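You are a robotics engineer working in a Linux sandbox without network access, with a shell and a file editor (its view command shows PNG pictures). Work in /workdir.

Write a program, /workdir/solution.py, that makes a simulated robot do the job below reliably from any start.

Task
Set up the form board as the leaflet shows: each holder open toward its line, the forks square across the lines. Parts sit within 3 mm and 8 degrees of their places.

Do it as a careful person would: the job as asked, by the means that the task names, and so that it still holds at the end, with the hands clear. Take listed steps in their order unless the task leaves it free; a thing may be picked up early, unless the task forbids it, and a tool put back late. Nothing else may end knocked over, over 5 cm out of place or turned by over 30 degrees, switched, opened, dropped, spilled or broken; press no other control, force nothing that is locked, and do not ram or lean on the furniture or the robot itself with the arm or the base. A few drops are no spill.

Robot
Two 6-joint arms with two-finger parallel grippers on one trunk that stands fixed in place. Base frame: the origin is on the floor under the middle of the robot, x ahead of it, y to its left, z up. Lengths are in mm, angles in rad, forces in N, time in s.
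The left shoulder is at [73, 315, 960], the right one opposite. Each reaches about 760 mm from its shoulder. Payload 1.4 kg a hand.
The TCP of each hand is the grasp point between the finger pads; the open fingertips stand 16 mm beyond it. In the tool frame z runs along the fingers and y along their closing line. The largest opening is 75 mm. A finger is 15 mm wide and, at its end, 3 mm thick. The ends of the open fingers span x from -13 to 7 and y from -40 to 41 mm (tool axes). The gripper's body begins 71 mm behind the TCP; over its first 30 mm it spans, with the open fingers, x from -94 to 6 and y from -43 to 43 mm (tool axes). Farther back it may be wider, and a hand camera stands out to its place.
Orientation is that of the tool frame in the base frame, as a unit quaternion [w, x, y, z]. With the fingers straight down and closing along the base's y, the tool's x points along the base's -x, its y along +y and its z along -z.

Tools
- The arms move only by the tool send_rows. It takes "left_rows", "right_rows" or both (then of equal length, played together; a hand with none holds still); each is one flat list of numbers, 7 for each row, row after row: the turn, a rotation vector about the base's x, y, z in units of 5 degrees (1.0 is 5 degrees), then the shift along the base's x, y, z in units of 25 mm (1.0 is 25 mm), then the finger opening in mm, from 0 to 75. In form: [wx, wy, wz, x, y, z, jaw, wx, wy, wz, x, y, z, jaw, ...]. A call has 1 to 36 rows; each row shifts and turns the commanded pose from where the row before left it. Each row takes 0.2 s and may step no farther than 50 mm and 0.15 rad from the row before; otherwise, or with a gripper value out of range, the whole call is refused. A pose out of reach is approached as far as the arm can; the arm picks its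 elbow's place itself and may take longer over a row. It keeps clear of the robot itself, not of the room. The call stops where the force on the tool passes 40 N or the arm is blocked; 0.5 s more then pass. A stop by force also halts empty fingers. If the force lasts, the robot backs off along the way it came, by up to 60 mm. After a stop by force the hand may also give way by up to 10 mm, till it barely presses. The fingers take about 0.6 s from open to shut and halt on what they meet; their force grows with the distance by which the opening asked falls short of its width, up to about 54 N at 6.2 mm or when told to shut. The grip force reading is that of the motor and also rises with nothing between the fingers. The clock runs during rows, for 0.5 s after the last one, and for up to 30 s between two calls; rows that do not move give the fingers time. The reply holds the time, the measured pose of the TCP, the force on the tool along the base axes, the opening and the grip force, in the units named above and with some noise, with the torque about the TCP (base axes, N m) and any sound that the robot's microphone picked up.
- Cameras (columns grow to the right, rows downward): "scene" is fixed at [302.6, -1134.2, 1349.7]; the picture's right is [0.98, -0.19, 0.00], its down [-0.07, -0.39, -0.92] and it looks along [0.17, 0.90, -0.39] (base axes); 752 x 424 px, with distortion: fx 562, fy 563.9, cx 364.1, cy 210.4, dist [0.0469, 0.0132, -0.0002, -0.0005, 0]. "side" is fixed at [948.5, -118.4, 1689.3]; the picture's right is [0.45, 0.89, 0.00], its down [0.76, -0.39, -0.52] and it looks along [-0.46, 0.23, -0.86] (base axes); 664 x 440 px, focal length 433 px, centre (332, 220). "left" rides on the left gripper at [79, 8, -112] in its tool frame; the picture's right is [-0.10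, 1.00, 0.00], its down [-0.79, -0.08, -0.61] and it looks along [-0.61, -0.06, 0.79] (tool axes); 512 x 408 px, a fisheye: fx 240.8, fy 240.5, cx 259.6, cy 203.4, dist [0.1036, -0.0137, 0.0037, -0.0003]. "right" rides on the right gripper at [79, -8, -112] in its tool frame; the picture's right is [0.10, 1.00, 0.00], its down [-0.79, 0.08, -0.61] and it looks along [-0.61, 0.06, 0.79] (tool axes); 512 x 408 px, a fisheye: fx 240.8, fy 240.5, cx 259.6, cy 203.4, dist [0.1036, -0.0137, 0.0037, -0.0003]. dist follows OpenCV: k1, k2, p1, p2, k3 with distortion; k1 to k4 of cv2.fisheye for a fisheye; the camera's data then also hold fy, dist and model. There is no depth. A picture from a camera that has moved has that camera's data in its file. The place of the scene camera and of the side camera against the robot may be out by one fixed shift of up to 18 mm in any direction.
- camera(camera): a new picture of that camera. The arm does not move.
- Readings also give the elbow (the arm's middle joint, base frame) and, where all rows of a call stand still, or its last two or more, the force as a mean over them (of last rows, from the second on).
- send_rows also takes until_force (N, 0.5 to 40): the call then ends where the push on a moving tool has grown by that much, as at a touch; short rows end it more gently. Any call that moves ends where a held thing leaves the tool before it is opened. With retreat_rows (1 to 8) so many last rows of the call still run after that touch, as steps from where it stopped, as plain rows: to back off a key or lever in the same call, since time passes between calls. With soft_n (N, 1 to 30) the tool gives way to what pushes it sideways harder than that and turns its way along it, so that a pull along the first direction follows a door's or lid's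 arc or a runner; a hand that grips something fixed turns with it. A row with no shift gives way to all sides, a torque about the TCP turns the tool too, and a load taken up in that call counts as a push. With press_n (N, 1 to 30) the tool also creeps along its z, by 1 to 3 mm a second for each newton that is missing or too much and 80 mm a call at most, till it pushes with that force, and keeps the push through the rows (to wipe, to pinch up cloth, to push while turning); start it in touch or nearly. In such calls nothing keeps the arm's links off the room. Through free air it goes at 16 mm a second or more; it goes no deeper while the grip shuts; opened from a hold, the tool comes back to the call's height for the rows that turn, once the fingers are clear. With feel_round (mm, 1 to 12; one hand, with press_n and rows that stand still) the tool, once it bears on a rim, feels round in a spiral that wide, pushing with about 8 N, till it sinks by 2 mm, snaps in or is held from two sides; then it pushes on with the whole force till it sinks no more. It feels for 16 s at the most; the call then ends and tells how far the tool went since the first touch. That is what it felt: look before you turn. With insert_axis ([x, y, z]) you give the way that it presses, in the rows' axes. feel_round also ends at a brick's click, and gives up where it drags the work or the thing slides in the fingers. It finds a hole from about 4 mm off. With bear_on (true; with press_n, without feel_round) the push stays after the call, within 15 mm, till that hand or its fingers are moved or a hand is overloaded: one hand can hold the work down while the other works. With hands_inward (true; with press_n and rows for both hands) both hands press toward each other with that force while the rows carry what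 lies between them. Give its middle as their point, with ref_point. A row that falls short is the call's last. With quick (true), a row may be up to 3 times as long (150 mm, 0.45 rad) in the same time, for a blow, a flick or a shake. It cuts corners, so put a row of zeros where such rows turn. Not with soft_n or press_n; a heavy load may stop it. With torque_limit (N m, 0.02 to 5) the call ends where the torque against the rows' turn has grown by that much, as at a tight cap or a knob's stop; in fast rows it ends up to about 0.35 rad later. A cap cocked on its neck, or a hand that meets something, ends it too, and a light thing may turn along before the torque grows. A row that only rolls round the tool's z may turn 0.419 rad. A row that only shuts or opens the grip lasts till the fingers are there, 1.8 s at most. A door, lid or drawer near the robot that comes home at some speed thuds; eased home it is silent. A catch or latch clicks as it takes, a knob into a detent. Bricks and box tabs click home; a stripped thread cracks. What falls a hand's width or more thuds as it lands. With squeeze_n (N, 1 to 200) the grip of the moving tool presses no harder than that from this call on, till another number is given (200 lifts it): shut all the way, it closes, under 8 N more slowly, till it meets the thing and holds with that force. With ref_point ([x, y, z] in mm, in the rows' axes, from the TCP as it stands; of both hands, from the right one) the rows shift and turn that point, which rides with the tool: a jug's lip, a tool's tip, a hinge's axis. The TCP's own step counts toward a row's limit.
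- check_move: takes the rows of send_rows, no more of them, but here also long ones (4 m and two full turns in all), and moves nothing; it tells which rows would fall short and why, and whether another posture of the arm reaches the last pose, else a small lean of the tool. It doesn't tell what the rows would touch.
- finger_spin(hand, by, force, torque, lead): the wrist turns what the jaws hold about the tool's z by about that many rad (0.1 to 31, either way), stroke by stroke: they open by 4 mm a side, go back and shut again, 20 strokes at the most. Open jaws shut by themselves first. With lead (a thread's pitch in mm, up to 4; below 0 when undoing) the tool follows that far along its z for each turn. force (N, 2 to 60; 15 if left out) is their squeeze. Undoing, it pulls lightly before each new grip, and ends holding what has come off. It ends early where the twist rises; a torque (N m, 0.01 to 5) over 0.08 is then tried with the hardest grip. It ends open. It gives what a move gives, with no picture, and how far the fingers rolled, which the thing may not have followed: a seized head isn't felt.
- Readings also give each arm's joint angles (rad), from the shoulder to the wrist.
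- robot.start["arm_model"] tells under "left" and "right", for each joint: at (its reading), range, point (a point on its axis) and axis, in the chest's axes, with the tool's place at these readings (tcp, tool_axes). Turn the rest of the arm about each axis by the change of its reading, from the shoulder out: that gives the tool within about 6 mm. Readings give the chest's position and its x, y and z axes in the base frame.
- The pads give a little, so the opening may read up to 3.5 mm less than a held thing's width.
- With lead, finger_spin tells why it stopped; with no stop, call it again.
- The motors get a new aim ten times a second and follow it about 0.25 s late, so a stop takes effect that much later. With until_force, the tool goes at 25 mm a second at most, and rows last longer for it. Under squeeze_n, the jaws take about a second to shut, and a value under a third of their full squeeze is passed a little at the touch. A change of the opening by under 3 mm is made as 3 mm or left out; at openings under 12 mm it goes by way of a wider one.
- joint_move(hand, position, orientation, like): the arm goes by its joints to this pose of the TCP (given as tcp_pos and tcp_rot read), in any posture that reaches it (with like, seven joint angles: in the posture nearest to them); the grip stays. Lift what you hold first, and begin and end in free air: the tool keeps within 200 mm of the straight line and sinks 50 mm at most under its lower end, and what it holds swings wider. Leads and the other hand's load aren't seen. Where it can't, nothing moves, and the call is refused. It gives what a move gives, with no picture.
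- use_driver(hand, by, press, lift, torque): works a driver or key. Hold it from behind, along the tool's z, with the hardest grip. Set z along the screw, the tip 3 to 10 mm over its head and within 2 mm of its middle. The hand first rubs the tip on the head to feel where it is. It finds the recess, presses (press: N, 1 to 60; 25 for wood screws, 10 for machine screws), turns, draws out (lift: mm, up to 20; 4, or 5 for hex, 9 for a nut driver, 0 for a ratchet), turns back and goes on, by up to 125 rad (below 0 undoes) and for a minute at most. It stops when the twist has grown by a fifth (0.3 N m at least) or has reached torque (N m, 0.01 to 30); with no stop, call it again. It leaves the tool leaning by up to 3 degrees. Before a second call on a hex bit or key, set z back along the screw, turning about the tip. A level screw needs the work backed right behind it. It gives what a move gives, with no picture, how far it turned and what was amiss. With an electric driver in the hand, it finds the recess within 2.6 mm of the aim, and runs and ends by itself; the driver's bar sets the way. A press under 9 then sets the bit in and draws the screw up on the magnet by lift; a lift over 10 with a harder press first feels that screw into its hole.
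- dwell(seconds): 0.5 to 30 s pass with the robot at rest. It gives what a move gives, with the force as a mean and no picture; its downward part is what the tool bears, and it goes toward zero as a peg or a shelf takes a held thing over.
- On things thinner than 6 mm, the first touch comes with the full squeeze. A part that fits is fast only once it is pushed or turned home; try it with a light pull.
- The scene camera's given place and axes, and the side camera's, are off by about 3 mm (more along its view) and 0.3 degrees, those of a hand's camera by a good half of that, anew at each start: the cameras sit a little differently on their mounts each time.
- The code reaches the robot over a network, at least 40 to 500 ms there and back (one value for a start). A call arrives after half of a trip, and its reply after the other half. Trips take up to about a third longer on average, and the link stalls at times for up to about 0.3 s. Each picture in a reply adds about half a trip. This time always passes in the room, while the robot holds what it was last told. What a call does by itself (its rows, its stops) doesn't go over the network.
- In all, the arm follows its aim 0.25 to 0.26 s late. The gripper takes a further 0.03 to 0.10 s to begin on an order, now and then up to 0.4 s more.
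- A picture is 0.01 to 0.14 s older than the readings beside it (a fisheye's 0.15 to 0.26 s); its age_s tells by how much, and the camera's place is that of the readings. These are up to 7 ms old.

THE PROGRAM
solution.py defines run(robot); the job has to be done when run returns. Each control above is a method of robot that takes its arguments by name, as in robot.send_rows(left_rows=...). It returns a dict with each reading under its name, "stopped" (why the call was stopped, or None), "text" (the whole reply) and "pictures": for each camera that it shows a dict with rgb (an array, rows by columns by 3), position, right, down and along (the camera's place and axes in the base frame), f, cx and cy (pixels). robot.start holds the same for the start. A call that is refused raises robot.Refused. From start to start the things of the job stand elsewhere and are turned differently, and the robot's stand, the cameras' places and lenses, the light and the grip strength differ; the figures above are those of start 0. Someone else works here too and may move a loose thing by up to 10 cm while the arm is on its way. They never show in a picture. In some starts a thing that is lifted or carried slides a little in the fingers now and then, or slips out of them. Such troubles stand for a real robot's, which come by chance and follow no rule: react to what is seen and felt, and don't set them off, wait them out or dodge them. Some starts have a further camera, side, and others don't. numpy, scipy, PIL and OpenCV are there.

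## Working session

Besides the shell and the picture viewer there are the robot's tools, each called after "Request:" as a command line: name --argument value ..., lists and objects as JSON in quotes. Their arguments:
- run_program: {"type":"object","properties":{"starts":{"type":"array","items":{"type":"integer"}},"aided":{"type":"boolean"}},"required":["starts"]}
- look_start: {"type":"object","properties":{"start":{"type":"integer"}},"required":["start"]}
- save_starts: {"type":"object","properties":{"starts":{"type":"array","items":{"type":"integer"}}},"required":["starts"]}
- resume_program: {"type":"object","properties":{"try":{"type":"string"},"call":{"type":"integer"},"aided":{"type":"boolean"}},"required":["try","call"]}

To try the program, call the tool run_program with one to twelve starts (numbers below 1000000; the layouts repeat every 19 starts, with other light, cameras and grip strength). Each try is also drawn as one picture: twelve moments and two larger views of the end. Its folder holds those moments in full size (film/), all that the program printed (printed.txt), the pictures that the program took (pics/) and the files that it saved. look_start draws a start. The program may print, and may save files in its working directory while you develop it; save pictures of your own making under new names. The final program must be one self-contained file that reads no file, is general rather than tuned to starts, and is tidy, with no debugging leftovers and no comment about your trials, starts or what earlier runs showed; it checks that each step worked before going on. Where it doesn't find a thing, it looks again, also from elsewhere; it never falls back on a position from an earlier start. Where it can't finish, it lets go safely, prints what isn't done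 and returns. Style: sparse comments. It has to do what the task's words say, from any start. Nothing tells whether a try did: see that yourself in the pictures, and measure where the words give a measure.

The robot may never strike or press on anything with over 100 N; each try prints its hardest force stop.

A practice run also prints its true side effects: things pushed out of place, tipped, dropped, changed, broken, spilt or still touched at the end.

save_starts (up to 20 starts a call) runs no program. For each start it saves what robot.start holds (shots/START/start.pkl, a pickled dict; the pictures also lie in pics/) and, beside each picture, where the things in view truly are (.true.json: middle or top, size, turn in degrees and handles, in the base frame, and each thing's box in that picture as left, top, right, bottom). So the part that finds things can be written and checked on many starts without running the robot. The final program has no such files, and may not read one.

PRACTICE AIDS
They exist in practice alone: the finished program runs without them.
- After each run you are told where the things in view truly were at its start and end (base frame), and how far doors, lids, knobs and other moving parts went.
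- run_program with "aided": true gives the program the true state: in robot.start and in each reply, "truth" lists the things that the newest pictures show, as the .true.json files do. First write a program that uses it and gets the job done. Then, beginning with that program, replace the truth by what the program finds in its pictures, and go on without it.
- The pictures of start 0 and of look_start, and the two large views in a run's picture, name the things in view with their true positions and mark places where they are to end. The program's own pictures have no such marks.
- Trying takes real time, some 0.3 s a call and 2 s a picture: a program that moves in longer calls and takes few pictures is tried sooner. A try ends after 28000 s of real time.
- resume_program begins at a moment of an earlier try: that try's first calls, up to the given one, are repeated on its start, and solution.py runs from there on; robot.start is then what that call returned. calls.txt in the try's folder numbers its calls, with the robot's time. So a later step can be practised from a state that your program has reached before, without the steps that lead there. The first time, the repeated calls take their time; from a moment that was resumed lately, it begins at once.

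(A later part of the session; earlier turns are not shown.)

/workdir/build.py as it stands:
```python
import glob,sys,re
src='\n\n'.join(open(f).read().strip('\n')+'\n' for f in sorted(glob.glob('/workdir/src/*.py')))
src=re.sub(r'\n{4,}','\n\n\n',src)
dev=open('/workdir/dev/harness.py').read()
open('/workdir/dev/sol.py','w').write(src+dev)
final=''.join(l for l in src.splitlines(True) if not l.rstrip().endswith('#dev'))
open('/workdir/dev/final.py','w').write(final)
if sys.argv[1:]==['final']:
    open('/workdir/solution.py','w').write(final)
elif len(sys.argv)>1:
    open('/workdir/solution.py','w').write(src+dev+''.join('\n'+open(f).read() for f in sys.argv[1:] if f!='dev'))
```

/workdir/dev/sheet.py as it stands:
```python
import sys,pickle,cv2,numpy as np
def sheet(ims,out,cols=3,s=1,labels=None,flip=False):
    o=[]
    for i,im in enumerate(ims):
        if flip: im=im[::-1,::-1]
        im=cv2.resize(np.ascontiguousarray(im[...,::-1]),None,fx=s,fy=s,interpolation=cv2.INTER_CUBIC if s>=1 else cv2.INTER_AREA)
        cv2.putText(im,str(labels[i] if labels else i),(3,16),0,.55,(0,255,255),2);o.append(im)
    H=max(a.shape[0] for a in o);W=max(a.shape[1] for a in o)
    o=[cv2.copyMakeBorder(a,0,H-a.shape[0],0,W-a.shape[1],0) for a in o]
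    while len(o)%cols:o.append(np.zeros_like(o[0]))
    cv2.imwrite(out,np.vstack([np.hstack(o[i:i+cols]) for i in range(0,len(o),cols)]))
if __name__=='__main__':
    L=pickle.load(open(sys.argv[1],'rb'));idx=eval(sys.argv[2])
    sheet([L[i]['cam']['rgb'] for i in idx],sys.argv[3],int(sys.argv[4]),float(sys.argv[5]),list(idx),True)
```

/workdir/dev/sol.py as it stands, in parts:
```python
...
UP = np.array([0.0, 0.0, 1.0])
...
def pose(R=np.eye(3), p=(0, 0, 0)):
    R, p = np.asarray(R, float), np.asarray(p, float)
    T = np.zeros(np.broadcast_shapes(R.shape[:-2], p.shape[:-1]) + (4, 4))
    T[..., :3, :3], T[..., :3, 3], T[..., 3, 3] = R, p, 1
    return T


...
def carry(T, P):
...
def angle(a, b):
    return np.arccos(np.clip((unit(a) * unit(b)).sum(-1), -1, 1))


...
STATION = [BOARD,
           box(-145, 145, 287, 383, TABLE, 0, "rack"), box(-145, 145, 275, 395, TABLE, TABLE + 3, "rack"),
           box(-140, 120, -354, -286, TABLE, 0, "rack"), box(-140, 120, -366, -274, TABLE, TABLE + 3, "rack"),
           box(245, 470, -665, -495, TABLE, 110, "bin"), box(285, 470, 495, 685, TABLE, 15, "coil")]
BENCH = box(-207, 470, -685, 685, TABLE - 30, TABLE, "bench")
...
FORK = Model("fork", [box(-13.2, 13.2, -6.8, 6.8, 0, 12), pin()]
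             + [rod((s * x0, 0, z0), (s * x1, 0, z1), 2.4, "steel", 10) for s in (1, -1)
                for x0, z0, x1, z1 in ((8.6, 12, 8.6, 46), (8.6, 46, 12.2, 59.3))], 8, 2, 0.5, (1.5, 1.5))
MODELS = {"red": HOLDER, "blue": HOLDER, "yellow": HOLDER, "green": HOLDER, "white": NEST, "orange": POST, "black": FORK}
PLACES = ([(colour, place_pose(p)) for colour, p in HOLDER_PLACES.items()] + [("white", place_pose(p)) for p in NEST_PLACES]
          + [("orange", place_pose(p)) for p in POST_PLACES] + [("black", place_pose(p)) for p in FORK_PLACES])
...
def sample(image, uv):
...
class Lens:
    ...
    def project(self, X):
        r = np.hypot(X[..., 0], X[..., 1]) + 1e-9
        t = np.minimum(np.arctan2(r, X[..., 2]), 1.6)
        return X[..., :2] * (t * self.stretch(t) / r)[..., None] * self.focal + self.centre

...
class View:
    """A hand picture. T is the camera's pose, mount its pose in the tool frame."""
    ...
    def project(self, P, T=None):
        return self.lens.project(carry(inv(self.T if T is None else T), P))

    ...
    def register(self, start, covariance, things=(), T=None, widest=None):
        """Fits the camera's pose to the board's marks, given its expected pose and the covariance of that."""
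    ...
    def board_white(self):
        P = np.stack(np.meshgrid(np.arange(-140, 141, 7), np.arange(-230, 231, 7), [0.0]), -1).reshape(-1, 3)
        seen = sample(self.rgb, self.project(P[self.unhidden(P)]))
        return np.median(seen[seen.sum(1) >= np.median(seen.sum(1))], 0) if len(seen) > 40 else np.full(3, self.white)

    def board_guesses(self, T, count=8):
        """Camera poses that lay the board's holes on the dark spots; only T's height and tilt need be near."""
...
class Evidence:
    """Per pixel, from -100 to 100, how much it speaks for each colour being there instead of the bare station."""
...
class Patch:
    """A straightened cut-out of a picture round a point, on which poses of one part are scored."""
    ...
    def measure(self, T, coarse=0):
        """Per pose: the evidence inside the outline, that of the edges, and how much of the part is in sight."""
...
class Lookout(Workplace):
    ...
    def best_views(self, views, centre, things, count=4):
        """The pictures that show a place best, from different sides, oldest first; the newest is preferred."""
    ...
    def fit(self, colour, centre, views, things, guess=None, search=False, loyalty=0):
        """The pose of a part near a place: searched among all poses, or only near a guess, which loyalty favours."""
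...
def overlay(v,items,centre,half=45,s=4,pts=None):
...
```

```bash
cd /workdir; cat src/25_parts.py | sed -n 1,131p; sed -n 1,60p src/20_station.py; cat dev/harness.py | head -150
```

```text
# ---------------------------------------------------------------- the parts (origin on the board's top, z up)

def sphere_points(n):
    z = 1 - (np.arange(n) + 0.5) * 2 / n
    a = np.arange(n) * PI * (3 - 5 ** 0.5)
    return np.c_[np.sqrt(1 - z * z) * np.cos(a), np.sqrt(1 - z * z) * np.sin(a), z]


SIGHTS = sphere_points(240)
Outline = collections.namedtuple("Outline", "points along rim")
Templates = collections.namedtuple("Templates", "spots areas tags points along weights")
TAGS = ("body", "steel", "bore")


class Model:
    def __init__(self, kind, solids, centre, symmetry, detail, boost=(1, 1), pins=((0, 0),), step=2.0):
        """detail is the weight of the metal and the bore in a match, boost that of the colour and of the edges."""
        self.kind, self.solids, self.symmetry, self.detail, self.boost = kind, solids, symmetry, detail, boost
        self.centre = np.array([0, 0, centre], float)
        self.pins = np.array([(x, y, 0.0) for x, y in pins])
        corners = np.vstack([s.vertices for s in solids])
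        self.middle = (corners.min(0) + corners.max(0)) / 2
        self.radius = norm(corners - self.middle).max()
        self.reach = norm(corners - self.centre).max()
        self.hull = corners[ConvexHull(corners).vertices]
        found = []
        for s in solids:
            others = [o for o in solids if o is not s]
            for a, b, n1, n2 in s.edges:
                n = int(np.ceil(norm(b - a) / step))
                for P in a + np.outer((np.arange(n) + 0.5) / n, b - a):
                    sharp = n1 @ n2 < 0.75
                    probes = P + 0.3 * np.array([n1 - 0.5 * n2, n2 - 0.5 * n1])
                    seam = others and distance(others, probes).min() < 0 < distance(others, P[None] + 0.3 * (n1 + n2))
                    buried = others and distance(others, P[None] + 0.3 * (n1 + n2)) < 0
                    if not seam and not buried:
                        found.append((*P, *unit(b - a), *n1, *n2, sharp, norm(b - a) / n))
        self.edge_table = np.array(found)

    def points(self):
        return surface_points(self.solids, 3.0)

    def few_points(self):
        return surface_points(self.solids, 0.22 * self.radius + 1)

    def templates(self):
        """For each line of sight, points spread over what is seen of the part and along its edges."""
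        def spread(count, among):
            return np.linspace(0, among, count, endpoint=False).astype(int)

        grid = np.moveaxis(np.mgrid[-1:1:61j, -1:1:61j], 0, -1).reshape(-1, 2) * self.radius
        cell, rows = (self.radius / 30) ** 2, []
        grid = grid[norm(grid) < self.radius]
        grid = grid[np.argsort(np.rint(grid[:, 0] / 4) * 1e3 + grid[:, 1], kind="stable")]
        tag_of = np.array([TAGS.index(s.tag) for s in self.solids])
        for sight in SIGHTS:
            origins = self.middle + 100 * sight + grid @ align(UP, sight)[:, :2].T
            hits = np.array([s.hit(origins, -sight) for s in self.solids])
            far, tags = hits.min(0), tag_of[hits.argmin(0)]
            spots, areas = [], []
            for count, k in ((70, tags == 0), (30, tags > 0)):
                k = np.flatnonzero(k & np.isfinite(far))
                areas += [len(k) * cell / count] * count
                spots += list(k[spread(count, len(k))]) if len(k) else [spots[0] if spots else far.argmin()] * count
            edge = self.outline(self.middle + 250 * sight)
            length = np.cumsum(norm(np.cross(edge.along, sight)))
            k = np.searchsorted(length, (np.arange(110) + 0.5) / 110 * length[-1])
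            along = edge.along[k] / norm(np.cross(edge.along[k], sight))[:, None] * length[-1] / 110
            rows.append((origins[spots] - far[spots, None] * sight, areas, tags[spots], edge.points[k], along, edge.rim[k]))
        spots, areas, tags, points, along, rim = (np.array(x, np.float32) for x in zip(*rows))
        areas *= np.where(tags > 0, self.detail, 1)
        steel = distance([s for s in self.solids if s.tag == "body"], points) > 0.5
        weights = ((0.7 + 0.3 * rim) * np.where(steel, min(self.detail, 1), 1)).astype(np.float32)
        along /= (norm(along) * rim * weights).sum(1).mean()
        return Templates(spots, areas / areas.sum(1).mean(), tags.astype(np.int32), points, along, weights)

    def lookalikes(self):
        """Turns of the part that leave it looking much the same."""
        turns = Rotation.create_group("O").as_matrix() if self.symmetry else np.array([np.eye(3), np.diag([1.0, -1, -1])])
        return pose(turns, self.centre - turns @ self.centre)

    def apart(self, A, B):
        """How far poses differ: in mm at the centre, and in rad beyond the part's symmetry."""
        turns = [angle(A[..., :3, 2], B[..., :3, 2])]
        if self.symmetry:
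            a = angle(A[..., :3, 0], B[..., :3, 0])
            turns.append(a if self.symmetry == 1 else np.minimum(a, PI - a))
        return norm(carry(A, self.centre) - carry(B, self.centre)), np.max(turns, axis=0)

    def nearest(self, T, like):
        """The pose that is the same as T for this part and turned most like the other."""
        if not self.symmetry:
            return pose(align(like[:3, 2], T[:3, 2]) @ like[:3, :3], T[:3, 3])
        return T @ turn(UP * PI) if self.symmetry == 2 and T[:3, 0] @ like[:3, 0] < 0 else T

    def outline(self, eye):
        """The edge points seen from eye, their directions, lengths and whether they lie on the rim."""
        E = self.edge_table
        front1, front2 = (((eye - E[:, :3]) * E[:, k:k + 3]).sum(1) > 0 for k in (6, 9))
        rim = front1 != front2
        keep = rim | (front1 & (E[:, 12] > 0))
        E, rim = E[keep], rim[keep]
        to = E[:, :3] + 0.05 * (E[:, 6:9] + E[:, 9:12]) - eye
        seen = depth(self.solids, eye, unit(to)) > norm(to) - 0.5
        return Outline(E[seen, :3], E[seen, 3:6] * E[seen, 13:], rim[seen])


def pin(x=0):
    return lathe([(2.7, -PIN_LENGTH), (3.7, 1 - PIN_LENGTH), (3.7, 0.3)], (x, 0), "steel", 12)


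HOLDER = Model("holder", [box(-22.8, 22.8, -17.8, 17.8, 0.3, 9.2), box(-22.8, -16.1, -17.8, 17.8, 9.2, 29.6),
                          box(-16.1, 22.8, 12.9, 17.8, 9.2, 23.6), box(-16.1, 22.8, -17.8, -12.9, 9.2, 23.6),
                          pin(-14), pin(14)], 12, 1, 2.5, (0.9, 1.7), pins=((-14, 0), (14, 0)))
NEST = Model("nest", [lathe([(12, 0), (12, 29.7)]), pin(), lathe([(3.6, 29.6), (3.6, 29.8)], tag="bore", sides=12)],
             14, 0, 2.0, (1, 2.5))
POST = Model("post", [lathe([(10, 0), (10, 4.4)]), lathe([(6.5, 4.4), (6.5, 54.3)]),
                      lathe([(9.35, 54.3), (9.35, 57.2)]), pin()], 28, 0, 1.5)
FORK = Model("fork", [box(-13.2, 13.2, -6.8, 6.8, 0, 12), pin()]
             + [rod((s * x0, 0, z0), (s * x1, 0, z1), 2.4, "steel", 10) for s in (1, -1)
                for x0, z0, x1, z1 in ((8.6, 12, 8.6, 46), (8.6, 46, 12.2, 59.3))], 8, 2, 0.5, (1.5, 1.5))
MODELS = {"red": HOLDER, "blue": HOLDER, "yellow": HOLDER, "green": HOLDER, "white": NEST, "orange": POST, "black": FORK}
PLACES = ([(colour, place_pose(p)) for colour, p in HOLDER_PLACES.items()] + [("white", place_pose(p)) for p in NEST_PLACES]
          + [("orange", place_pose(p)) for p in POST_PLACES] + [("black", place_pose(p)) for p in FORK_PLACES])
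STOCK = collections.Counter(colour for colour, _ in PLACES)

# ---------------------------------------------------------------- the board's drawing and the station

HOLDER_PLACES = {"red": (0, 200, -90), "blue": (118, 70, 180), "yellow": (-90, -202, 90), "green": (80, -200, 135)}
NEST_PLACES = [(0, 22, 0), (-90, -148, 0)]
POST_PLACES = [(25, 94, 0), (-27, -12, 0), (-55, -61, 0), (29, -108, 0)]
FORK_PLACES = [(0, 140, 0), (66, 70, 90), (0, -75, 0), (35, -155, 45), (-90, -105, 0)]
SPARE_HOLES = [(80, 150), (85, -10), (100, -70), (-75, 35)]
FORK_RACK_HOLES = [(x, y) for x in range(-125, 126, 50) for y in (308, 362)]
HOLDER_RACK_HOLES = [(x, y) for x in (86, 22, -42, -106) for y in (-306, -334)]
PIN_PITCH, PIN_LENGTH, TABLE = 28.0, 14.0, -20.0


def place_pose(place):
    return pose(rot(UP * rad(place[2])), (place[0], place[1], 0))


HOLDER_HOLES = [tuple(carry(place_pose(p), (s * PIN_PITCH / 2, 0, 0))[:2])
                for p in HOLDER_PLACES.values() for s in (-1, 1)]
BOARD_HOLES = HOLDER_HOLES + [p[:2] for p in NEST_PLACES + POST_PLACES + FORK_PLACES] + SPARE_HOLES
HOLE_MARKS = np.array([(*h, -2.2) for h in BOARD_HOLES] + [(*h, 0) for h in FORK_RACK_HOLES + HOLDER_RACK_HOLES])

BOARD = box(-150, 150, -240, 240, TABLE, 0, "board")
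STATION = [BOARD,
           box(-145, 145, 287, 383, TABLE, 0, "rack"), box(-145, 145, 275, 395, TABLE, TABLE + 3, "rack"),
           box(-140, 120, -354, -286, TABLE, 0, "rack"), box(-140, 120, -366, -274, TABLE, TABLE + 3, "rack"),
           box(245, 470, -665, -495, TABLE, 110, "bin"), box(285, 470, 495, 685, TABLE, 15, "coil")]
BENCH = box(-207, 470, -685, 685, TABLE - 30, TABLE, "bench")
LEAFLET = Solid([(x, y, TABLE + z) for x, z in ((0, 0), (193, 0), (140, 265), (150, 265)) for y in (-210, 210)], "leaflet")
LEAFLET_ZONE = box(170, 480, -340, 340, TABLE, 250)
SHOULDER_PLATE = box(-80, 162, -440, 440, 830, 895, "robot")


def drawn_lines():
    """The printed strokes as (points, width)."""
    def frame(place, corners):
        return carry(place_pose(place), [(x, y, 0) for x, y in corners])[:, :2]

    def ring(place, r):
        return frame(place, [(r * np.cos(a), r * np.sin(a)) for a in np.linspace(0, 2 * PI, 17)])

    lines = [([(0, 177), (0, 36)], 6), ([(0, 8), (0, -120), (63.7, -183.7)], 6), ([(0, 70), (95, 70)], 3.5),
             ([(0, -35), (-55, -35), (-90, -70), (-90, -134)], 3.5), ([(-90, -162), (-90, -179)], 3.5),
             ([(143, 233), (-143, 233), (-143, -233), (143, -233), (143, 233)], 0.6),
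             ([(-85, 227), (-137, 227), (-137, 83), (-85, 83), (-85, 227)], 0.5)]
    lines += [(frame(p, [(24, 20), (-25, 20), (-25, -20), (24, -20)]), 2) for p in HOLDER_PLACES.values()]
    lines += [(frame(p, [(15.5, 8.5), (-15.5, 8.5), (-15.5, -8.5), (15.5, -8.5), (15.5, 8.5)]), 0.8)
              for p in FORK_PLACES]
    return lines + [(ring(p, 11.9), 1.5) for p in POST_PLACES] + [(ring(p, 13.7), 0.8) for p in NEST_PLACES]


def line_marks():
    """Points on the strokes, clear of holes and crossings, with their directions and widths."""
    marks = []
    for k, (points, width) in enumerate(drawn_lines()):
        for a, b in zip(np.array(points[:-1], float), np.array(points[1:], float)):
            n = max(int(norm(b - a) / (4 if width > 1 else 7)), 1)
            ends = 0.5 if n < 3 else 1
            marks += [(*(a + (b - a) * t), *unit(b - a), width, k) for t in np.linspace(ends / n, 1 - ends / n, max(n - 1, 1))]
    M = np.array(marks)


# ---- development harness
import pickle as _pk, time as _time, sys as _sys
np.set_printoptions(precision=2, suppress=True, linewidth=190)
class Recorder:
    def __init__(s, robot):
        s.robot=robot; s.start=robot.start; s.Refused=robot.Refused; s.f=open('calls.pkl','wb'); s.put('start',{},robot.start); s.n=0; s.truth=None; s.clock=0
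    def put(s,name,kw,r):
        r=dict(r)
        if 'pictures' in r:
            r['pictures']={k:dict(p,rgb=cv2.imencode('.png',p['rgb'])[1]) for k,p in r['pictures'].items()}
        _pk.dump((name,kw,r),s.f); s.f.flush()
    def log(s,*a): print('[%d]'%s.n,*a,file=_LOG[0],flush=True)
    def __getattr__(s,name):
        def call(**kw):
            r=getattr(s.robot,name)(**kw)
            if name=='check_move': r=dict(r,truth=s.truth)
            s.put(name,kw,r); s.n+=1; s.last=r; s.truth=r.get('truth'); s.clock=r.get('clock',s.clock); return r
        return call
def load_calls(d):
    out=[];f=open(d+'/calls.pkl','rb')
    while True:
        try: n,kw,r=_pk.load(f)
        except (EOFError,_pk.UnpicklingError): return out
        for p in r.get('pictures',{}).values(): p['rgb']=cv2.imdecode(p['rgb'],1)
        out.append((n,kw,r))
class Replay:
    class Refused(Exception): pass
    class End(BaseException): pass
    def log(s,*a): pass
    def __init__(s,d): s.calls=load_calls(d); s.start=s.calls[0][2]; s.n=0; s.truth=None; s.clock=0
    def __getattr__(s,name):
        def call(**kw):
            s.n+=1
            if s.n>=len(s.calls) or s.calls[s.n][0]!=name: raise s.End(f'{s.n} {name}')
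            s.last=s.calls[s.n][2]; s.truth=s.last.get('truth'); s.clock=s.last.get('clock',s.clock); return s.last
        return call
def true_board(start):
    f=min(tuple(t['centre']) for t in start['truth'] if t['name']=='routing fork');return np.array([f[0]-25,f[1]-308,760.])
def aimed(arm,p,tilt=0,roll=0,side=0):
    r=arm.root(arm.x)[:3,3];a=np.arctan2(p[1]-r[1],p[0]-r[0])
    return pose(rot([0,0,a])@rot([0,-rad(tilt),0])@rot([rad(side),0,0])@rot([0,0,rad(roll)])@FINGERS_DOWN,p)
def true_parts(tr):
    B=true_board({'truth':tr}) if not isinstance(tr,tuple) else tr[1]
    if isinstance(tr,tuple): tr=tr[0]
    out=[]
    for t in tr:
        m={'clip':NEST,'guid':POST,'conn':HOLDER,'rout':FORK}.get(t['name'][:4])
        if m is not None: out.append((m,np.array(t['centre'])-B,t))
    return out
def compare(parts,TP,quiet=False):
    out=[]
    for p in parts:
        c=carry(p.T,p.model.middle);m,ct,t=min((x for x in TP if x[0] is p.model),key=lambda x:norm(x[1]-c))
        tilt=np.degrees(angle(p.T[:3,2],UP));yaw=np.degrees(np.arctan2(p.T[1,0],p.T[0,0]))
        dy={HOLDER:(yaw-t['yaw'])%360-180,FORK:(yaw-t['yaw'])%180-90}.get(m,0)
        bad=norm(c-ct)>3 or abs(tilt-t['tilt'])>5 or (abs(dy)>5 and t['tilt']<60)
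        out.append((norm(c-ct),tilt-t['tilt'],bad))
        if bad or not quiet: print('%-6s'%p.colour,ct.astype(int),'err',(c-ct).round(1),'tilt %.0f/%d dyaw %.0f'%(tilt,t['tilt'],dy),np.array(p.fit[2:]),'BAD' if bad else '')
    return np.array(out)
def iter_calls(d):
    f=open(d+'/calls.pkl','rb');n,kw,r=_pk.load(f)
    for p in r.get('pictures',{}).values(): p['rgb']=cv2.imdecode(p['rgb'],1)
    yield n,kw,r
def dump_scene(w,f='scene.pkl'):
    _pk.dump(dict(arms=[(a.x,a.root_guess) for a in w.arms],leaflet=w.leaflet,parts=[(p.colour,tuple(p.fit)) for p in w.parts]),open(f,'wb'))
def overlay(v,items,centre,half=45,s=4,pts=None):
    uv=v.project(np.asarray(centre,float));x,y=np.clip(np.rint(uv).astype(int),-100,600)
    im=np.pad(v.rgb,((300,300),(300,300),(0,0)))[y+300-half:y+300+half,x+300-half:x+300+half]
    im=cv2.resize(np.clip(255*(im/255)**.75,0,255).astype(np.uint8),None,fx=s,fy=s,interpolation=cv2.INTER_CUBIC)
    def put(P,c):
        for p in (v.project(P)-(x-half,y-half)+.5)*s-.5: cv2.circle(im,(int(round(p[0]*4)),int(round(p[1]*4))),2,c,-1,cv2.LINE_AA,2)
    for m,T in items: put(carry(T,m.outline(carry(inv(T),v.T[:3,3])).points),(0,255,255))
    if pts is not None: put(pts,(255,0,255))
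    return im[::-1,::-1]
_LOG=[None]
def _log(s,*a):
    if _LOG[0] is not None: print('[%d]'%getattr(s.robot,'n',0),*[x.round(2) if isinstance(x,np.ndarray) else x for x in a],file=_LOG[0],flush=True)
def _truth_err(s,m,T):
    tr=getattr(s.robot,'truth',None)
    if not tr: return ''
    c=carry(T,m.middle);L=[x for x in true_parts((tr,true_board(s.robot.start))) if x[0] is m and norm(x[1]-c)<40]
    if not L: return 'no truth'
    _,ct,t=min(L,key=lambda x:norm(x[1]-c));yaw=np.degrees(np.arctan2(T[1,0],T[0,0]))
    return 'err %s tilt %.0f/%.0f dyaw %.1f'%((c-ct).round(1),np.degrees(angle(T[:3,2],UP)),t['tilt'],{HOLDER:(yaw-t['yaw'])%360-180,FORK:(yaw-t['yaw'])%180-90}.get(m,0))
def _crop(s,v,m,T,tag):
    if _LOG[0] is None: return
    import os;os.makedirs('crops',exist_ok=True)
    cv2.imwrite('crops/%04d_%s.jpg'%(s.robot.n,tag),overlay(v,[(m,T)],carry(T,m.middle),64,2)[...,::-1])
def _log_part(s,tag,p):
    s.log(tag,p.colour,p.centre.round(1),'tilt %.0f yaw %.1f'%(np.degrees(angle(p.T[:3,2],UP)),np.degrees(np.arctan2(p.T[1,0],p.T[0,0]))),np.array(p.fit[2:]),_truth_err(s,p.model,p.T),'SITS' if any(sits(p,*x) for x in PLACES) else '')
    _crop(s,s.views[-1],p.model,p.T,tag[:3])
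def _log_hold(s,v,patch,H,when,slid,gain):
    h=s.hold;m=h.part.model;T=v.tool@h.H
    d=lambda A:np.r_[np.degrees(rotvec(A[:3,:3]@H[:3,:3].T))[1],(carry(A,m.centre)-carry(H,m.centre))[[0,2]]].round(1)
    s.log('hold',when,'w %.1f'%h.arm.width,'SLID' if np.allclose(h.H,slid) else 'stay',d(h.H),'alt',d(slid),'gain %.2f of %.2f'%(gain,match([patch],T[None])[0]),'' if v.placed else 'noreg',_truth_err(s,m,T))
    _crop(s,v,m,T,'hold')
def _log_step(s,colour,goal,st):
    if st is None: return s.log('=== NO STEP',colour,[(p.centre.astype(int).tolist(),len(s.picks(p,s.ground(p)))) for p in s.loose(colour)])
    s.log('===',st.part.colour,st.part.centre.astype(int),'tilt %.0f'%np.degrees(angle(st.part.T[:3,2],UP)),st.arm.name,'cost %.1f'%st.cost,'tool tilt %.0f'%np.degrees(np.arccos(-st.pick[2,2])),'grasp at',carry(st.grasp,PAD_MIDDLE).round(),'dir',st.grasp[:3,2].round(1),'y',st.grasp[:3,1].round(),'DIRECT' if st.target is goal else 'CLEAR' if goal is None else 'RELAY',st.target[:3,3].round(),'t %.0f cpu %.0f'%(getattr(s.robot,'clock',0),_time.process_time()))
def _log_stock(s):
    s.log('stock',len(s.parts),{c:s.missing(c) for c in STOCK if s.missing(c)},'open',len(s.open_places()),'leaflet',None if s.leaflet is None else s.leaflet[:2,3].round(),'views',len(s.views))
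    for p in s.parts: s.log('   ',p.colour,p.centre.round(1),'tilt %.0f yaw %.1f'%(np.degrees(angle(p.T[:3,2],UP)),np.degrees(np.arctan2(p.T[1,0],p.T[0,0]))),np.array(p.fit[2:]))
def _log_view(s,v):
    if _LOG[0] is None: return
    if not hasattr(s,'_vf'): s._vf=open('views.pkl','wb')
    h=s.hold
    _pk.dump(dict(n=s.robot.n,arm=v.arm.name,T=v.T,mount=v.mount,jaw=v.jaw,cov=v.covariance,placed=v.placed,white=np.median(v.arm.whites,0) if v.arm.whites else None,balls=v.balls,
        parts=[(p.colour,p.T,tuple(p.fit[2:])) for p in s.parts if p.T is not None],hold=h and (h.part.colour,h.H),leaflet=s.leaflet,x=v.arm.x,root=v.arm.root(v.arm.x),truth=getattr(s.robot,'truth',None)),s._vf);s._vf.flush()
Workplace.log_view=_log_view
Workplace.log,Workplace.log_part,Workplace.log_hold,Workplace.log_step,Workplace.log_stock=_log,_log_part,_log_hold,_log_step,_log_stock
_run=run
def run(robot):
    import traceback
    _LOG[0]=open('log.txt','w');robot=Recorder(robot)
    try: _run(robot)
    except Exception: traceback.print_exc(file=_LOG[0]);print(traceback.format_exc()[-300:])
    if 'truth' in robot.start:
        tr=robot.camera(camera='scene')['truth'];TP=true_parts((tr,true_board(robot.start)));worst=[0,0];bad=[]
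        for c,T in PLACES:
            m=MODELS[c];L=[x for x in TP if x[0] is m]
            _,ct,t=min(L,key=lambda x:norm(x[1]-carry(T,m.middle)));e=norm(ct-carry(T,m.middle));yaw=np.degrees(np.arctan2(T[1,0],T[0,0]))
            a=max(abs({HOLDER:(yaw-t['yaw'])%360-180,FORK:(yaw-t['yaw'])%180-90}.get(m,0)),t['tilt']);worst=np.maximum(worst,[e,a])
            if e>2.5 or a>6: bad.append((c,T[:2,3].tolist(),round(e,1),round(a)))
        print('VERDICT','BAD %s'%bad if bad else 'ok',worst,file=_LOG[0]);print('VERDICT','BAD %s'%bad[:2] if bad else 'ok',worst)
    print('calls',robot.n,'clock',robot.clock,'cpu %.0f'%_time.process_time());_LOG[0].flush()
```

```bash
cd /workdir; python3 build.py; cat > dev/d307.py <<'E'
import sys,json,pickle,glob
from sol import *
import sol
from sheet import sheet
B=np.array([460,-50,760.])
class A: pass
def load(n,d='../runs/035_start307/pics'):
    f=glob.glob('%s/%03d_*.png'%(d,n))[0];j=json.load(open(f[:-3]+'json'));j['rgb']=cv2.imread(f)[...,::-1].copy()
    lens=Lens(j);R=Rotation.from_matrix(np.array([j[k] for k in('right','down','along')]).T).as_matrix();T=pose(R,np.array(j['position'])-B)
    s=1 if 'left' in f else -1
    Rm=Rotation.from_matrix(np.array([[-.1*s,1,0],[-.79,-.08*s,-.61],[-.61,-.06*s,.79]]).T).as_matrix()
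    v=View(j,lens,pose(Rm,(79,8*s,-112)),T,75)
    cov=np.diag([.06]*3+[15.]*3)**2
    things=[(MODELS[c],P) for c,P in PLACES]
    fx=max([v.register(T,cov,things,g,7) for g in v.board_guesses(T)],key=lambda f:f.marks)
    fx=v.register(fx.T,np.diag([.003]*3+[.7]*3)**2,things)
    v.T,v.covariance=fx.T,fx.covariance;v.arm=A();v.arm.whites=[v.board_white()];v.number=n;v.sure=v.placed=True
    v.evidence=Evidence(v,[BENCH]+STATION,np.zeros((0,3)))
    print(n,'marks %.0f share %.2f'%(fx.marks,fx.share),v.T[:3,3])
    return v
if __name__=='__main__':
    V={n:load(n) for n in (492,495,498,503,506,511)}
    pickle.dump(V,open('v307.pkl','wb'))
    T=PLACES[11][1]
    sheet([overlay(v,[(FORK,T)],carry(T,FORK.middle),50,4) for v in V.values()],'/tmp/a.png',3,1,list(V))
E
cd dev; OMP_NUM_THREADS=1 python3 d307.py
```

```text
492 marks 31 share 0.78 [-227.52  -96.67  134.68]
495 marks 34 share 0.73 [-103.27  154.87  252.26]
498 marks 42 share 0.76 [-180.17   54.23  274.16]
503 marks 7 share 0.20 [ -93.91 -386.1   262.82]
506 marks 27 share 0.74 [-176.   -232.82  294.97]
511 marks 16 share 0.64 [-21.97 127.16 212.02]
```

View /tmp/a.png

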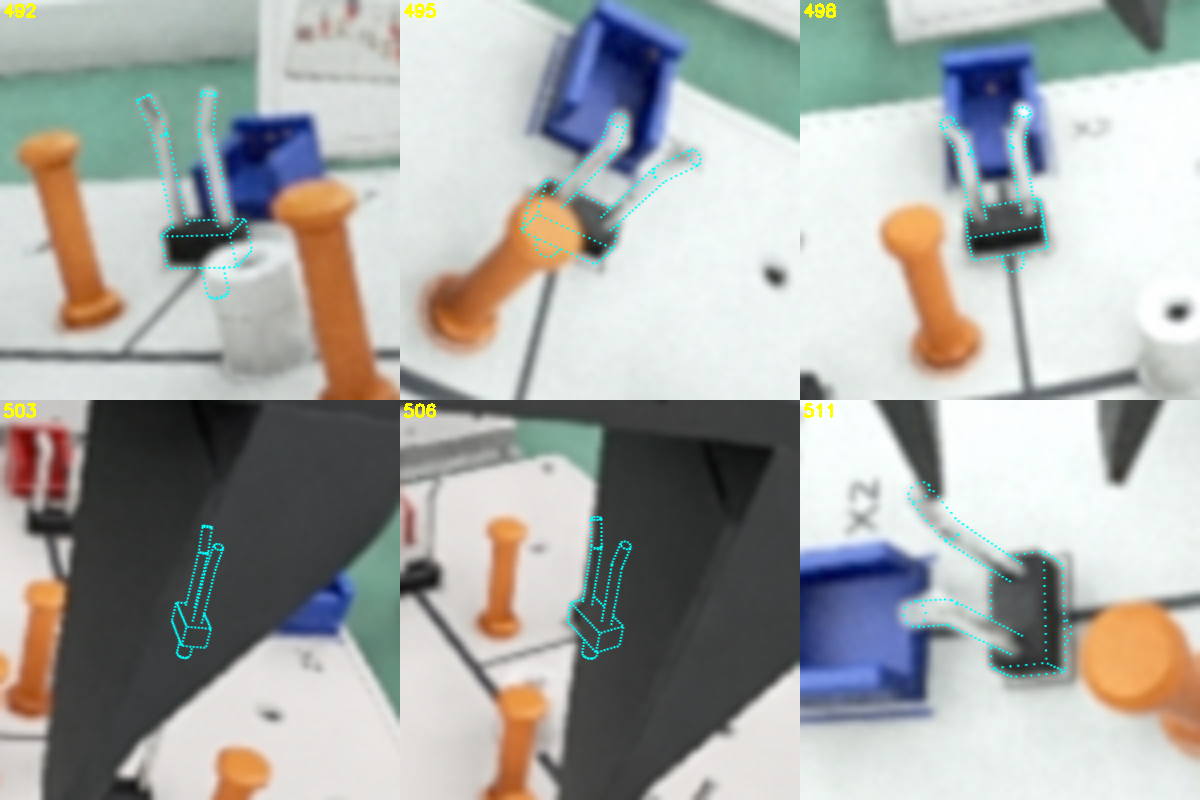

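```bash
cd /workdir/dev; cat > d307b.py <<'E'
from d307 import *
V=pickle.load(open('v307.pkl','rb'))
L=Lookout.__new__(Lookout);L.solids=[BENCH]+STATION;L.random=np.random.default_rng(0)
T0=PLACES[11][1];things=[(MODELS[c],P) for c,P in PLACES if P is not T0]
def show(tag,f):
    print(tag,carry(f.T,FORK.centre).round(1),'z %.1f tilt %.1f yaw %.1f'%(f.T[2,3],np.degrees(angle(f.T[:3,2],UP)),np.degrees(np.arctan2(f.T[1,0],f.T[0,0]))),np.array(f[2:]),np.degrees(np.sqrt(np.diag(f.covariance)[:3])))
print([v.number for v in L.best_views([V[k] for k in (495,498,503,506)],carry(T0,FORK.centre),things)])
for vs in ([495],[498],[495,498],[511],[495,498,511],[492,495,498],[495,498,506]):
    for i in range(4):
        show(str(vs),L.fit('black',carry(T0,FORK.centre),[V[k] for k in vs],things,T0,True,0.15))
E
OMP_NUM_THREADS=1 python3 d307b.py
```

```text
[495, 498]
[495] [66.  70.1  7.9] z -0.1 tilt 0.0 yaw 98.4 [-0.13 -0.41  0.1  -0.14  1.  ] [0.39 0.42 1.75]
[495] [65.6 69.6  5.9] z -2.1 tilt 0.2 yaw -63.8 [-0.04 -0.36  0.02  0.25  1.  ] [0.4  0.43 1.83]
[495] [57.3 74.1 14. ] z 7.2 tilt 30.9 yaw -78.8 [-0.01 -0.25  0.02  0.19  1.  ] [2.05 1.39 3.54]
[495] [65.5 69.7  6.3] z -1.7 tilt 0.2 yaw -64.0 [-0.04 -0.36 -0.01  0.13  1.  ] [0.4  0.43 1.8 ]
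[498] [59.4 70.1 14.3] z 7.7 tilt 34.5 yaw -87.6 [0.53 0.33 0.23 0.25 1.  ] [1.16 0.85 1.7 ]
[498] [60.6 69.9 13.7] z 6.8 tilt 30.4 yaw -91.3 [0.5  0.33 0.2  0.25 1.  ] [1.18 0.95 1.79]
[498] [59.  70.2 14.6] z 8.1 tilt 36.1 yaw -88.5 [0.55 0.34 0.24 0.25 1.  ] [1.28 0.93 1.77]
[498] [59.2 70.1 14.4] z 7.8 tilt 34.9 yaw -88.4 [0.54 0.35 0.22 0.25 1.  ] [1.18 0.85 1.73]
[495, 498] [62. 71. 11.] z 3.7 tilt 23.3 yaw -79.0 [0.06 0.05 0.05 0.25 2.  ] [0.9  0.9  1.63]
[495, 498] [59.9 71.5 12.8] z 5.8 tilt 29.4 yaw -79.8 [0.02 0.01 0.03 0.25 2.  ] [1.06 0.92 1.81]
[495, 498] [62.3 70.1 12.5] z 5.3 tilt 25.8 yaw -90.2 [0.07 0.02 0.08 0.25 2.  ] [0.87 0.8  1.38]
[495, 498] [66.1 70.1  8.4] z 0.4 tilt 0.1 yaw 92.4 [-0.01 -0.13  0.08 -0.08  2.  ] [0.35 0.4  1.58]
[511] [66.3 70.   9.1] z 1.1 tilt 0.0 yaw 89.0 [0.63 0.37 0.29 0.25 1.  ] [0.37 0.38 1.07]
[511] [66.3 70.3  8.8] z 0.8 tilt 0.1 yaw 89.1 [0.64 0.36 0.3  0.25 1.  ] [0.38 0.39 1.1 ]
[511] [66.3 70.1  9.1] z 1.1 tilt 0.0 yaw 89.4 [0.65 0.38 0.29 0.25 1.  ] [0.37 0.38 1.05]
[511] [66.3 70.   9.1] z 1.1 tilt 0.0 yaw -90.7 [0.63 0.44 0.3  0.25 1.  ] [0.37 0.38 1.06]
[495, 498, 511] [66.3 70.   8.8] z 0.8 tilt 0.1 yaw -90.2 [0.31 0.2  0.22 0.25 3.  ] [0.31 0.35 0.89]
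[495, 498, 511] [66.3 70.   8.9] z 0.9 tilt 0.1 yaw 90.2 [0.3  0.19 0.21 0.25 3.  ] [0.31 0.35 0.88]
[495, 498, 511] [66.3 70.1  8.5] z 0.5 tilt 0.1 yaw 90.1 [0.31 0.17 0.21 0.25 3.  ] [0.31 0.35 0.9 ]
[495, 498, 511] [66.3 70.1  8.4] z 0.4 tilt 0.1 yaw 90.1 [0.3  0.15 0.2  0.25 3.  ] [0.31 0.35 0.92]
[492, 495, 498] [66.1 69.9  8.8] z 0.8 tilt 0.1 yaw -89.9 [0.15 0.1  0.14 0.17 3.  ] [0.32 0.38 1.31]
[492, 495, 498] [66.2 70.   9. ] z 1.0 tilt 0.1 yaw -88.0 [0.16 0.09 0.12 0.17 3.  ] [0.32 0.38 1.3 ]
[492, 495, 498] [66.2 69.9  8.8] z 0.8 tilt 0.1 yaw -89.4 [0.15 0.11 0.14 0.21 3.  ] [0.32 0.38 1.31]
[492, 495, 498] [66.2 69.9  8.9] z 0.9 tilt 0.1 yaw -90.1 [0.16 0.11 0.14 0.19 3.  ] [0.32 0.38 1.3 ]
[495, 498, 506] [62.4 70.2 12.3] z 5.1 tilt 26.0 yaw -88.9 [ 0.   -0.08  0.03  0.25  3.  ] [0.84 0.77 1.4 ]
[495, 498, 506] [61. 70. 14.] z 7.0 tilt 30.0 yaw -92.9 [ 0.   -0.05  0.05  0.17  3.  ] [0.93 0.69 1.25]
[495, 498, 506] [65.9 69.8  6.3] z -1.7 tilt 0.2 yaw -69.2 [-0.01 -0.06 -0.    0.17  3.  ] [0.36 0.42 1.61]
[495, 498, 506] [61.9 70.8 11. ] z 3.5 tilt 21.1 yaw -77.7 [-0.01 -0.1  -0.01  0.25  3.  ] [0.89 0.9  1.6 ]
```

```bash
cd /workdir/dev; cat > d307c.py <<'E'
from d307 import *
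V=pickle.load(open('v307.pkl','rb'))
T0=PLACES[11][1];things=[(MODELS[c],P) for c,P in PLACES if P is not T0]
ims=[]
for n in (495,498,511):
    v=V[n];c=carry(T0,FORK.centre);x,y=np.rint(v.project(carry(T0,FORK.middle))).astype(int)
    cut=lambda a:cv2.resize(np.pad(a,((60,60),(60,60))+((0,0),)*(a.ndim-2))[y+10:y+110,x+10:x+110],None,fx=3,fy=3,interpolation=cv2.INTER_NEAREST)[::-1,::-1]
    ims+=[cut(v.raw)]+[np.dstack([cut((v.evidence.maps[k].astype(int)+128).astype(np.uint8))]*3) for k in('black','steel')]
    print(n,'white',v.arm.whites,'top',sample(v.rgb,v.project(carry(T0,[(0,0,12),(3,3,12),(-3,-3,12),(0,6.8,6),(0,-6.8,6)])))/v.arm.whites[0])
    p=Patch(v,c,FORK.reach+18,'black',things);print(p.measure(T0[None]))
sheet(ims,'/tmp/a.png',3,1)
E
OMP_NUM_THREADS=1 python3 d307c.py
```

```text
495 white [array([227.98, 236.62, 234.27], dtype=float32)] top [[0.34 0.27 0.23]
 [0.93 0.63 0.39]
 [0.28 0.27 0.28]
 [1.04 0.68 0.36]
 [0.31 0.28 0.25]]
(array([-0.3], dtype=float32), array([0.02], dtype=float32), array([0.61], dtype=float32))
498 white [array([242.51, 251.21, 248.83], dtype=float32)] top [[0.2  0.21 0.21]
 [0.21 0.21 0.21]
 [0.21 0.2  0.21]
 [0.07 0.07 0.08]
 [0.2  0.2  0.21]]
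(array([0.18], dtype=float32), array([0.08], dtype=float32), array([0.94], dtype=float32))
511 white [array([236.32, 245.19, 242.06], dtype=float32)] top [[0.25 0.25 0.26]
 [0.23 0.22 0.23]
 [0.27 0.27 0.27]
 [0.12 0.12 0.12]
 [0.28 0.28 0.28]]
(array([0.36], dtype=float32), array([0.22], dtype=float32), array([0.99], dtype=float32))
```

View /tmp/a.png

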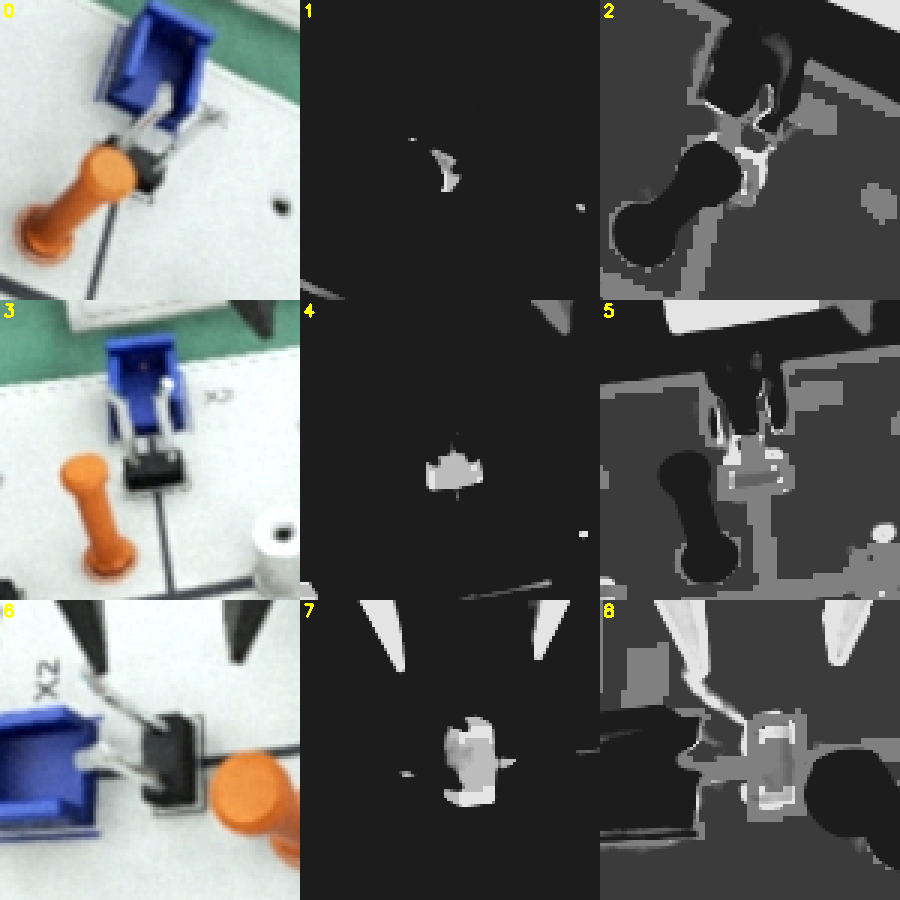

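```bash
cd /workdir; ls runs/*/views.pkl | tr '\n' ' '; df -h . | tail -1; ls dev | tr '\n' ' '; grep -l views.pkl dev/*.py
```

```text
runs/013_start30/views.pkl runs/013_start33/views.pkl runs/013_start41/views.pkl runs/013_start46/views.pkl runs/013_start50/views.pkl runs/013_start53/views.pkl runs/014_start39/views.pkl runs/014_start42/views.pkl runs/014_start43/views.pkl runs/014_start44/views.pkl runs/014_start45/views.pkl runs/014_start47/views.pkl runs/015_start30/views.pkl runs/015_start49/views.pkl runs/016_start49/views.pkl runs/017_start30/views.pkl runs/017_start49/views.pkl runs/018_start30/views.pkl runs/018_start49/views.pkl runs/018_start68/views.pkl runs/019_start48/views.pkl runs/019_start51/views.pkl runs/019_start54/views.pkl runs/019_start55/views.pkl runs/019_start56/views.pkl runs/019_start72/views.pkl runs/020_start30/views.pkl runs/020_start49/views.pkl runs/020_start68/views.pkl runs/020_start87/views.pkl runs/021_start106/views.pkl runs/021_start111/views.pkl runs/021_start115/views.pkl runs/021_start122/views.pkl runs/021_start128/views.pkl runs/021_start136/views.pkl runs/022_start140/views.pkl runs/022_start143/views.pkl runs/022_start146/views.pkl runs/022_start149/views.pkl runs/022_start153/views.pkl runs/022_start158/views.pkl runs/024_start158/views.pkl runs/024_start160/views.pkl runs/024_start161/views.pkl runs/024_start163/views.pkl runs/024_start165/views.pkl runs/024_start167/views.pkl runs/025_start163/views.pkl runs/026_start163/views.pkl runs/027_start163/views.pkl runs/028_start171/views.pkl runs/028_start172/views.pkl runs/028_start174/views.pkl runs/028_start176/views.pkl runs/028_start178/views.pkl runs/028_start182/views.pkl runs/030_start207/views.pkl runs/030_start208/views.pkl runs/030_start209/views.pkl runs/030_start211/views.pkl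 runs/030_start213/views.pkl runs/030_start220/views.pkl runs/031_start227/views.pkl runs/031_start239/views.pkl runs/031_start258/views.pkl runs/031_start277/views.pkl runs/032_start239/views.pkl runs/032_start246/views.pkl runs/032_start258/views.pkl runs/032_start265/views.pkl runs/032_start277/views.pkl runs/032_start296/views.pkl runs/033_start221/views.pkl runs/033_start222/views.pkl runs/033_start246/views.pkl runs/033_start265/views.pkl runs/033_start284/views.pkl runs/033_start296/views.pkl runs/034_start223/views.pkl runs/034_start224/views.pkl /dev/vda        252G  8.8G   73G  11% /
__pycache__ _a.png a.txt a1.py a2.py a3.py a4.py a5.py b.txt board.py cal.pkl cal1.py cal2.py cases_holder.pkl cases_post.pkl col.py cr.py d307.py d307b.py d307c.py e1.py e10.py e11.py e2.py e3.py e4.py e5.py e6.py e7.py e8.py e9.py ed.py ev.sh f1.py f2.py f3.py f4.py f5.py f6.py f7.py f8.py fake.py final.py final_a.py final_b.py g1.py g2.py geo.py h0.py h1.py h2.py h3.py h4.py h5.py h6.py harness.py holds_013.pkl jd.py judge.py kin.py lf.py lg.sh lint.py mos0.py mv.py n1.py n2.py nestruns.pkl nests.pkl ortho.py p1.py p2.py p3.py r1.py r2.py r3.py r4.py rect.py s1.py sheet.py sol.py sol022.py st.py t1.py t2.py t4.py v307.pkl views.py vs.py w1.py y1.py y10.py y2.py y3.py y4.py y5.py y6.py y7.py y8.py y9.py z1.py z10.py z2.py z3.py z4.py z5.py z6.py z7.py z8.py z9.py dev/harness.py
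dev/lf.py
dev/sol.py
dev/sol022.py
dev/vs.py
```

```bash
cd /workdir/dev; cat vs.py; sed -n 1,40p n2.py
```

```text
# rebuilds recorded views: load(run) -> list of dict(rec, view)
from sol import *
import pickle,types
def recs(d):
    f=open(f'/workdir/runs/{d}/views.pkl','rb');out=[]
    while True:
        try: out.append(pickle.load(f))
        except (EOFError,pickle.UnpicklingError): return out
def pictures(d):
    f=open(f'/workdir/runs/{d}/calls.pkl','rb');out={};i=0;start=None
    while True:
        try: n,kw,r=pickle.load(f)
        except (EOFError,pickle.UnpicklingError): return out,start
        if i==0: start=r
        if 'pictures' in r: out[i]=r['pictures']
        i+=1
_L={}
class Run:
    def __init__(s,d):
        s.d=d;s.recs=recs(d);s.pics,s.start=pictures(d);s.B=true_board(s.start) if 'truth' in s.start else None;s.lens={}
    def view(s,r):
        p=dict(s.pics[r['n']][r['arm']]);p['rgb']=cv2.imdecode(p['rgb'],1)
        if r['arm'] not in s.lens: s.lens[r['arm']]=Lens(p)
        v=View(p,s.lens[r['arm']],r['mount'],r['T'],r['jaw']);v.covariance=r['cov'];v.placed=r['placed'];v.balls=r['balls'];v.number=r['n']
        v.arm=types.SimpleNamespace(whites=[r['white']] if r['white'] is not None else [],name=r['arm'])
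        root_in_base=np.array([60,300*SIDE[r['arm']],960.])
        v.solids=[BENCH]+STATION+[SHOULDER_PLATE.moved(r['root']@shift(-root_in_base))]+([] if r['leaflet'] is None else [LEAFLET.moved(r['leaflet'])])
        v.evidence=Evidence(v,v.solids,v.balls);return v
    def truth(s,r): return true_parts((r['truth'],s.B))
from vs import *
from sheet import sheet
R=Run('021_start106');ims=[];lab=[]
for r in R.recs:
    if 503<=r['n']<=512 or 620<=r['n']<=626:
        v=R.view(r)
        for pl in NEST_PLACES:
            c=np.array([pl[0],pl[1],14.])
            if v.unhidden(c[None])[0] and norm(c-v.T[:3,3])<330:
                ims.append(overlay(v,[],c,32,4,pts=np.array([[pl[0],pl[1],-2.2]])));lab.append('%d %.1f'%(r['n'],norm(v.spots-v.project(c-16.2*UP)).min()))
sheet(ims[:12],'/workdir/v/s.png',4,1,lab[:12])
```

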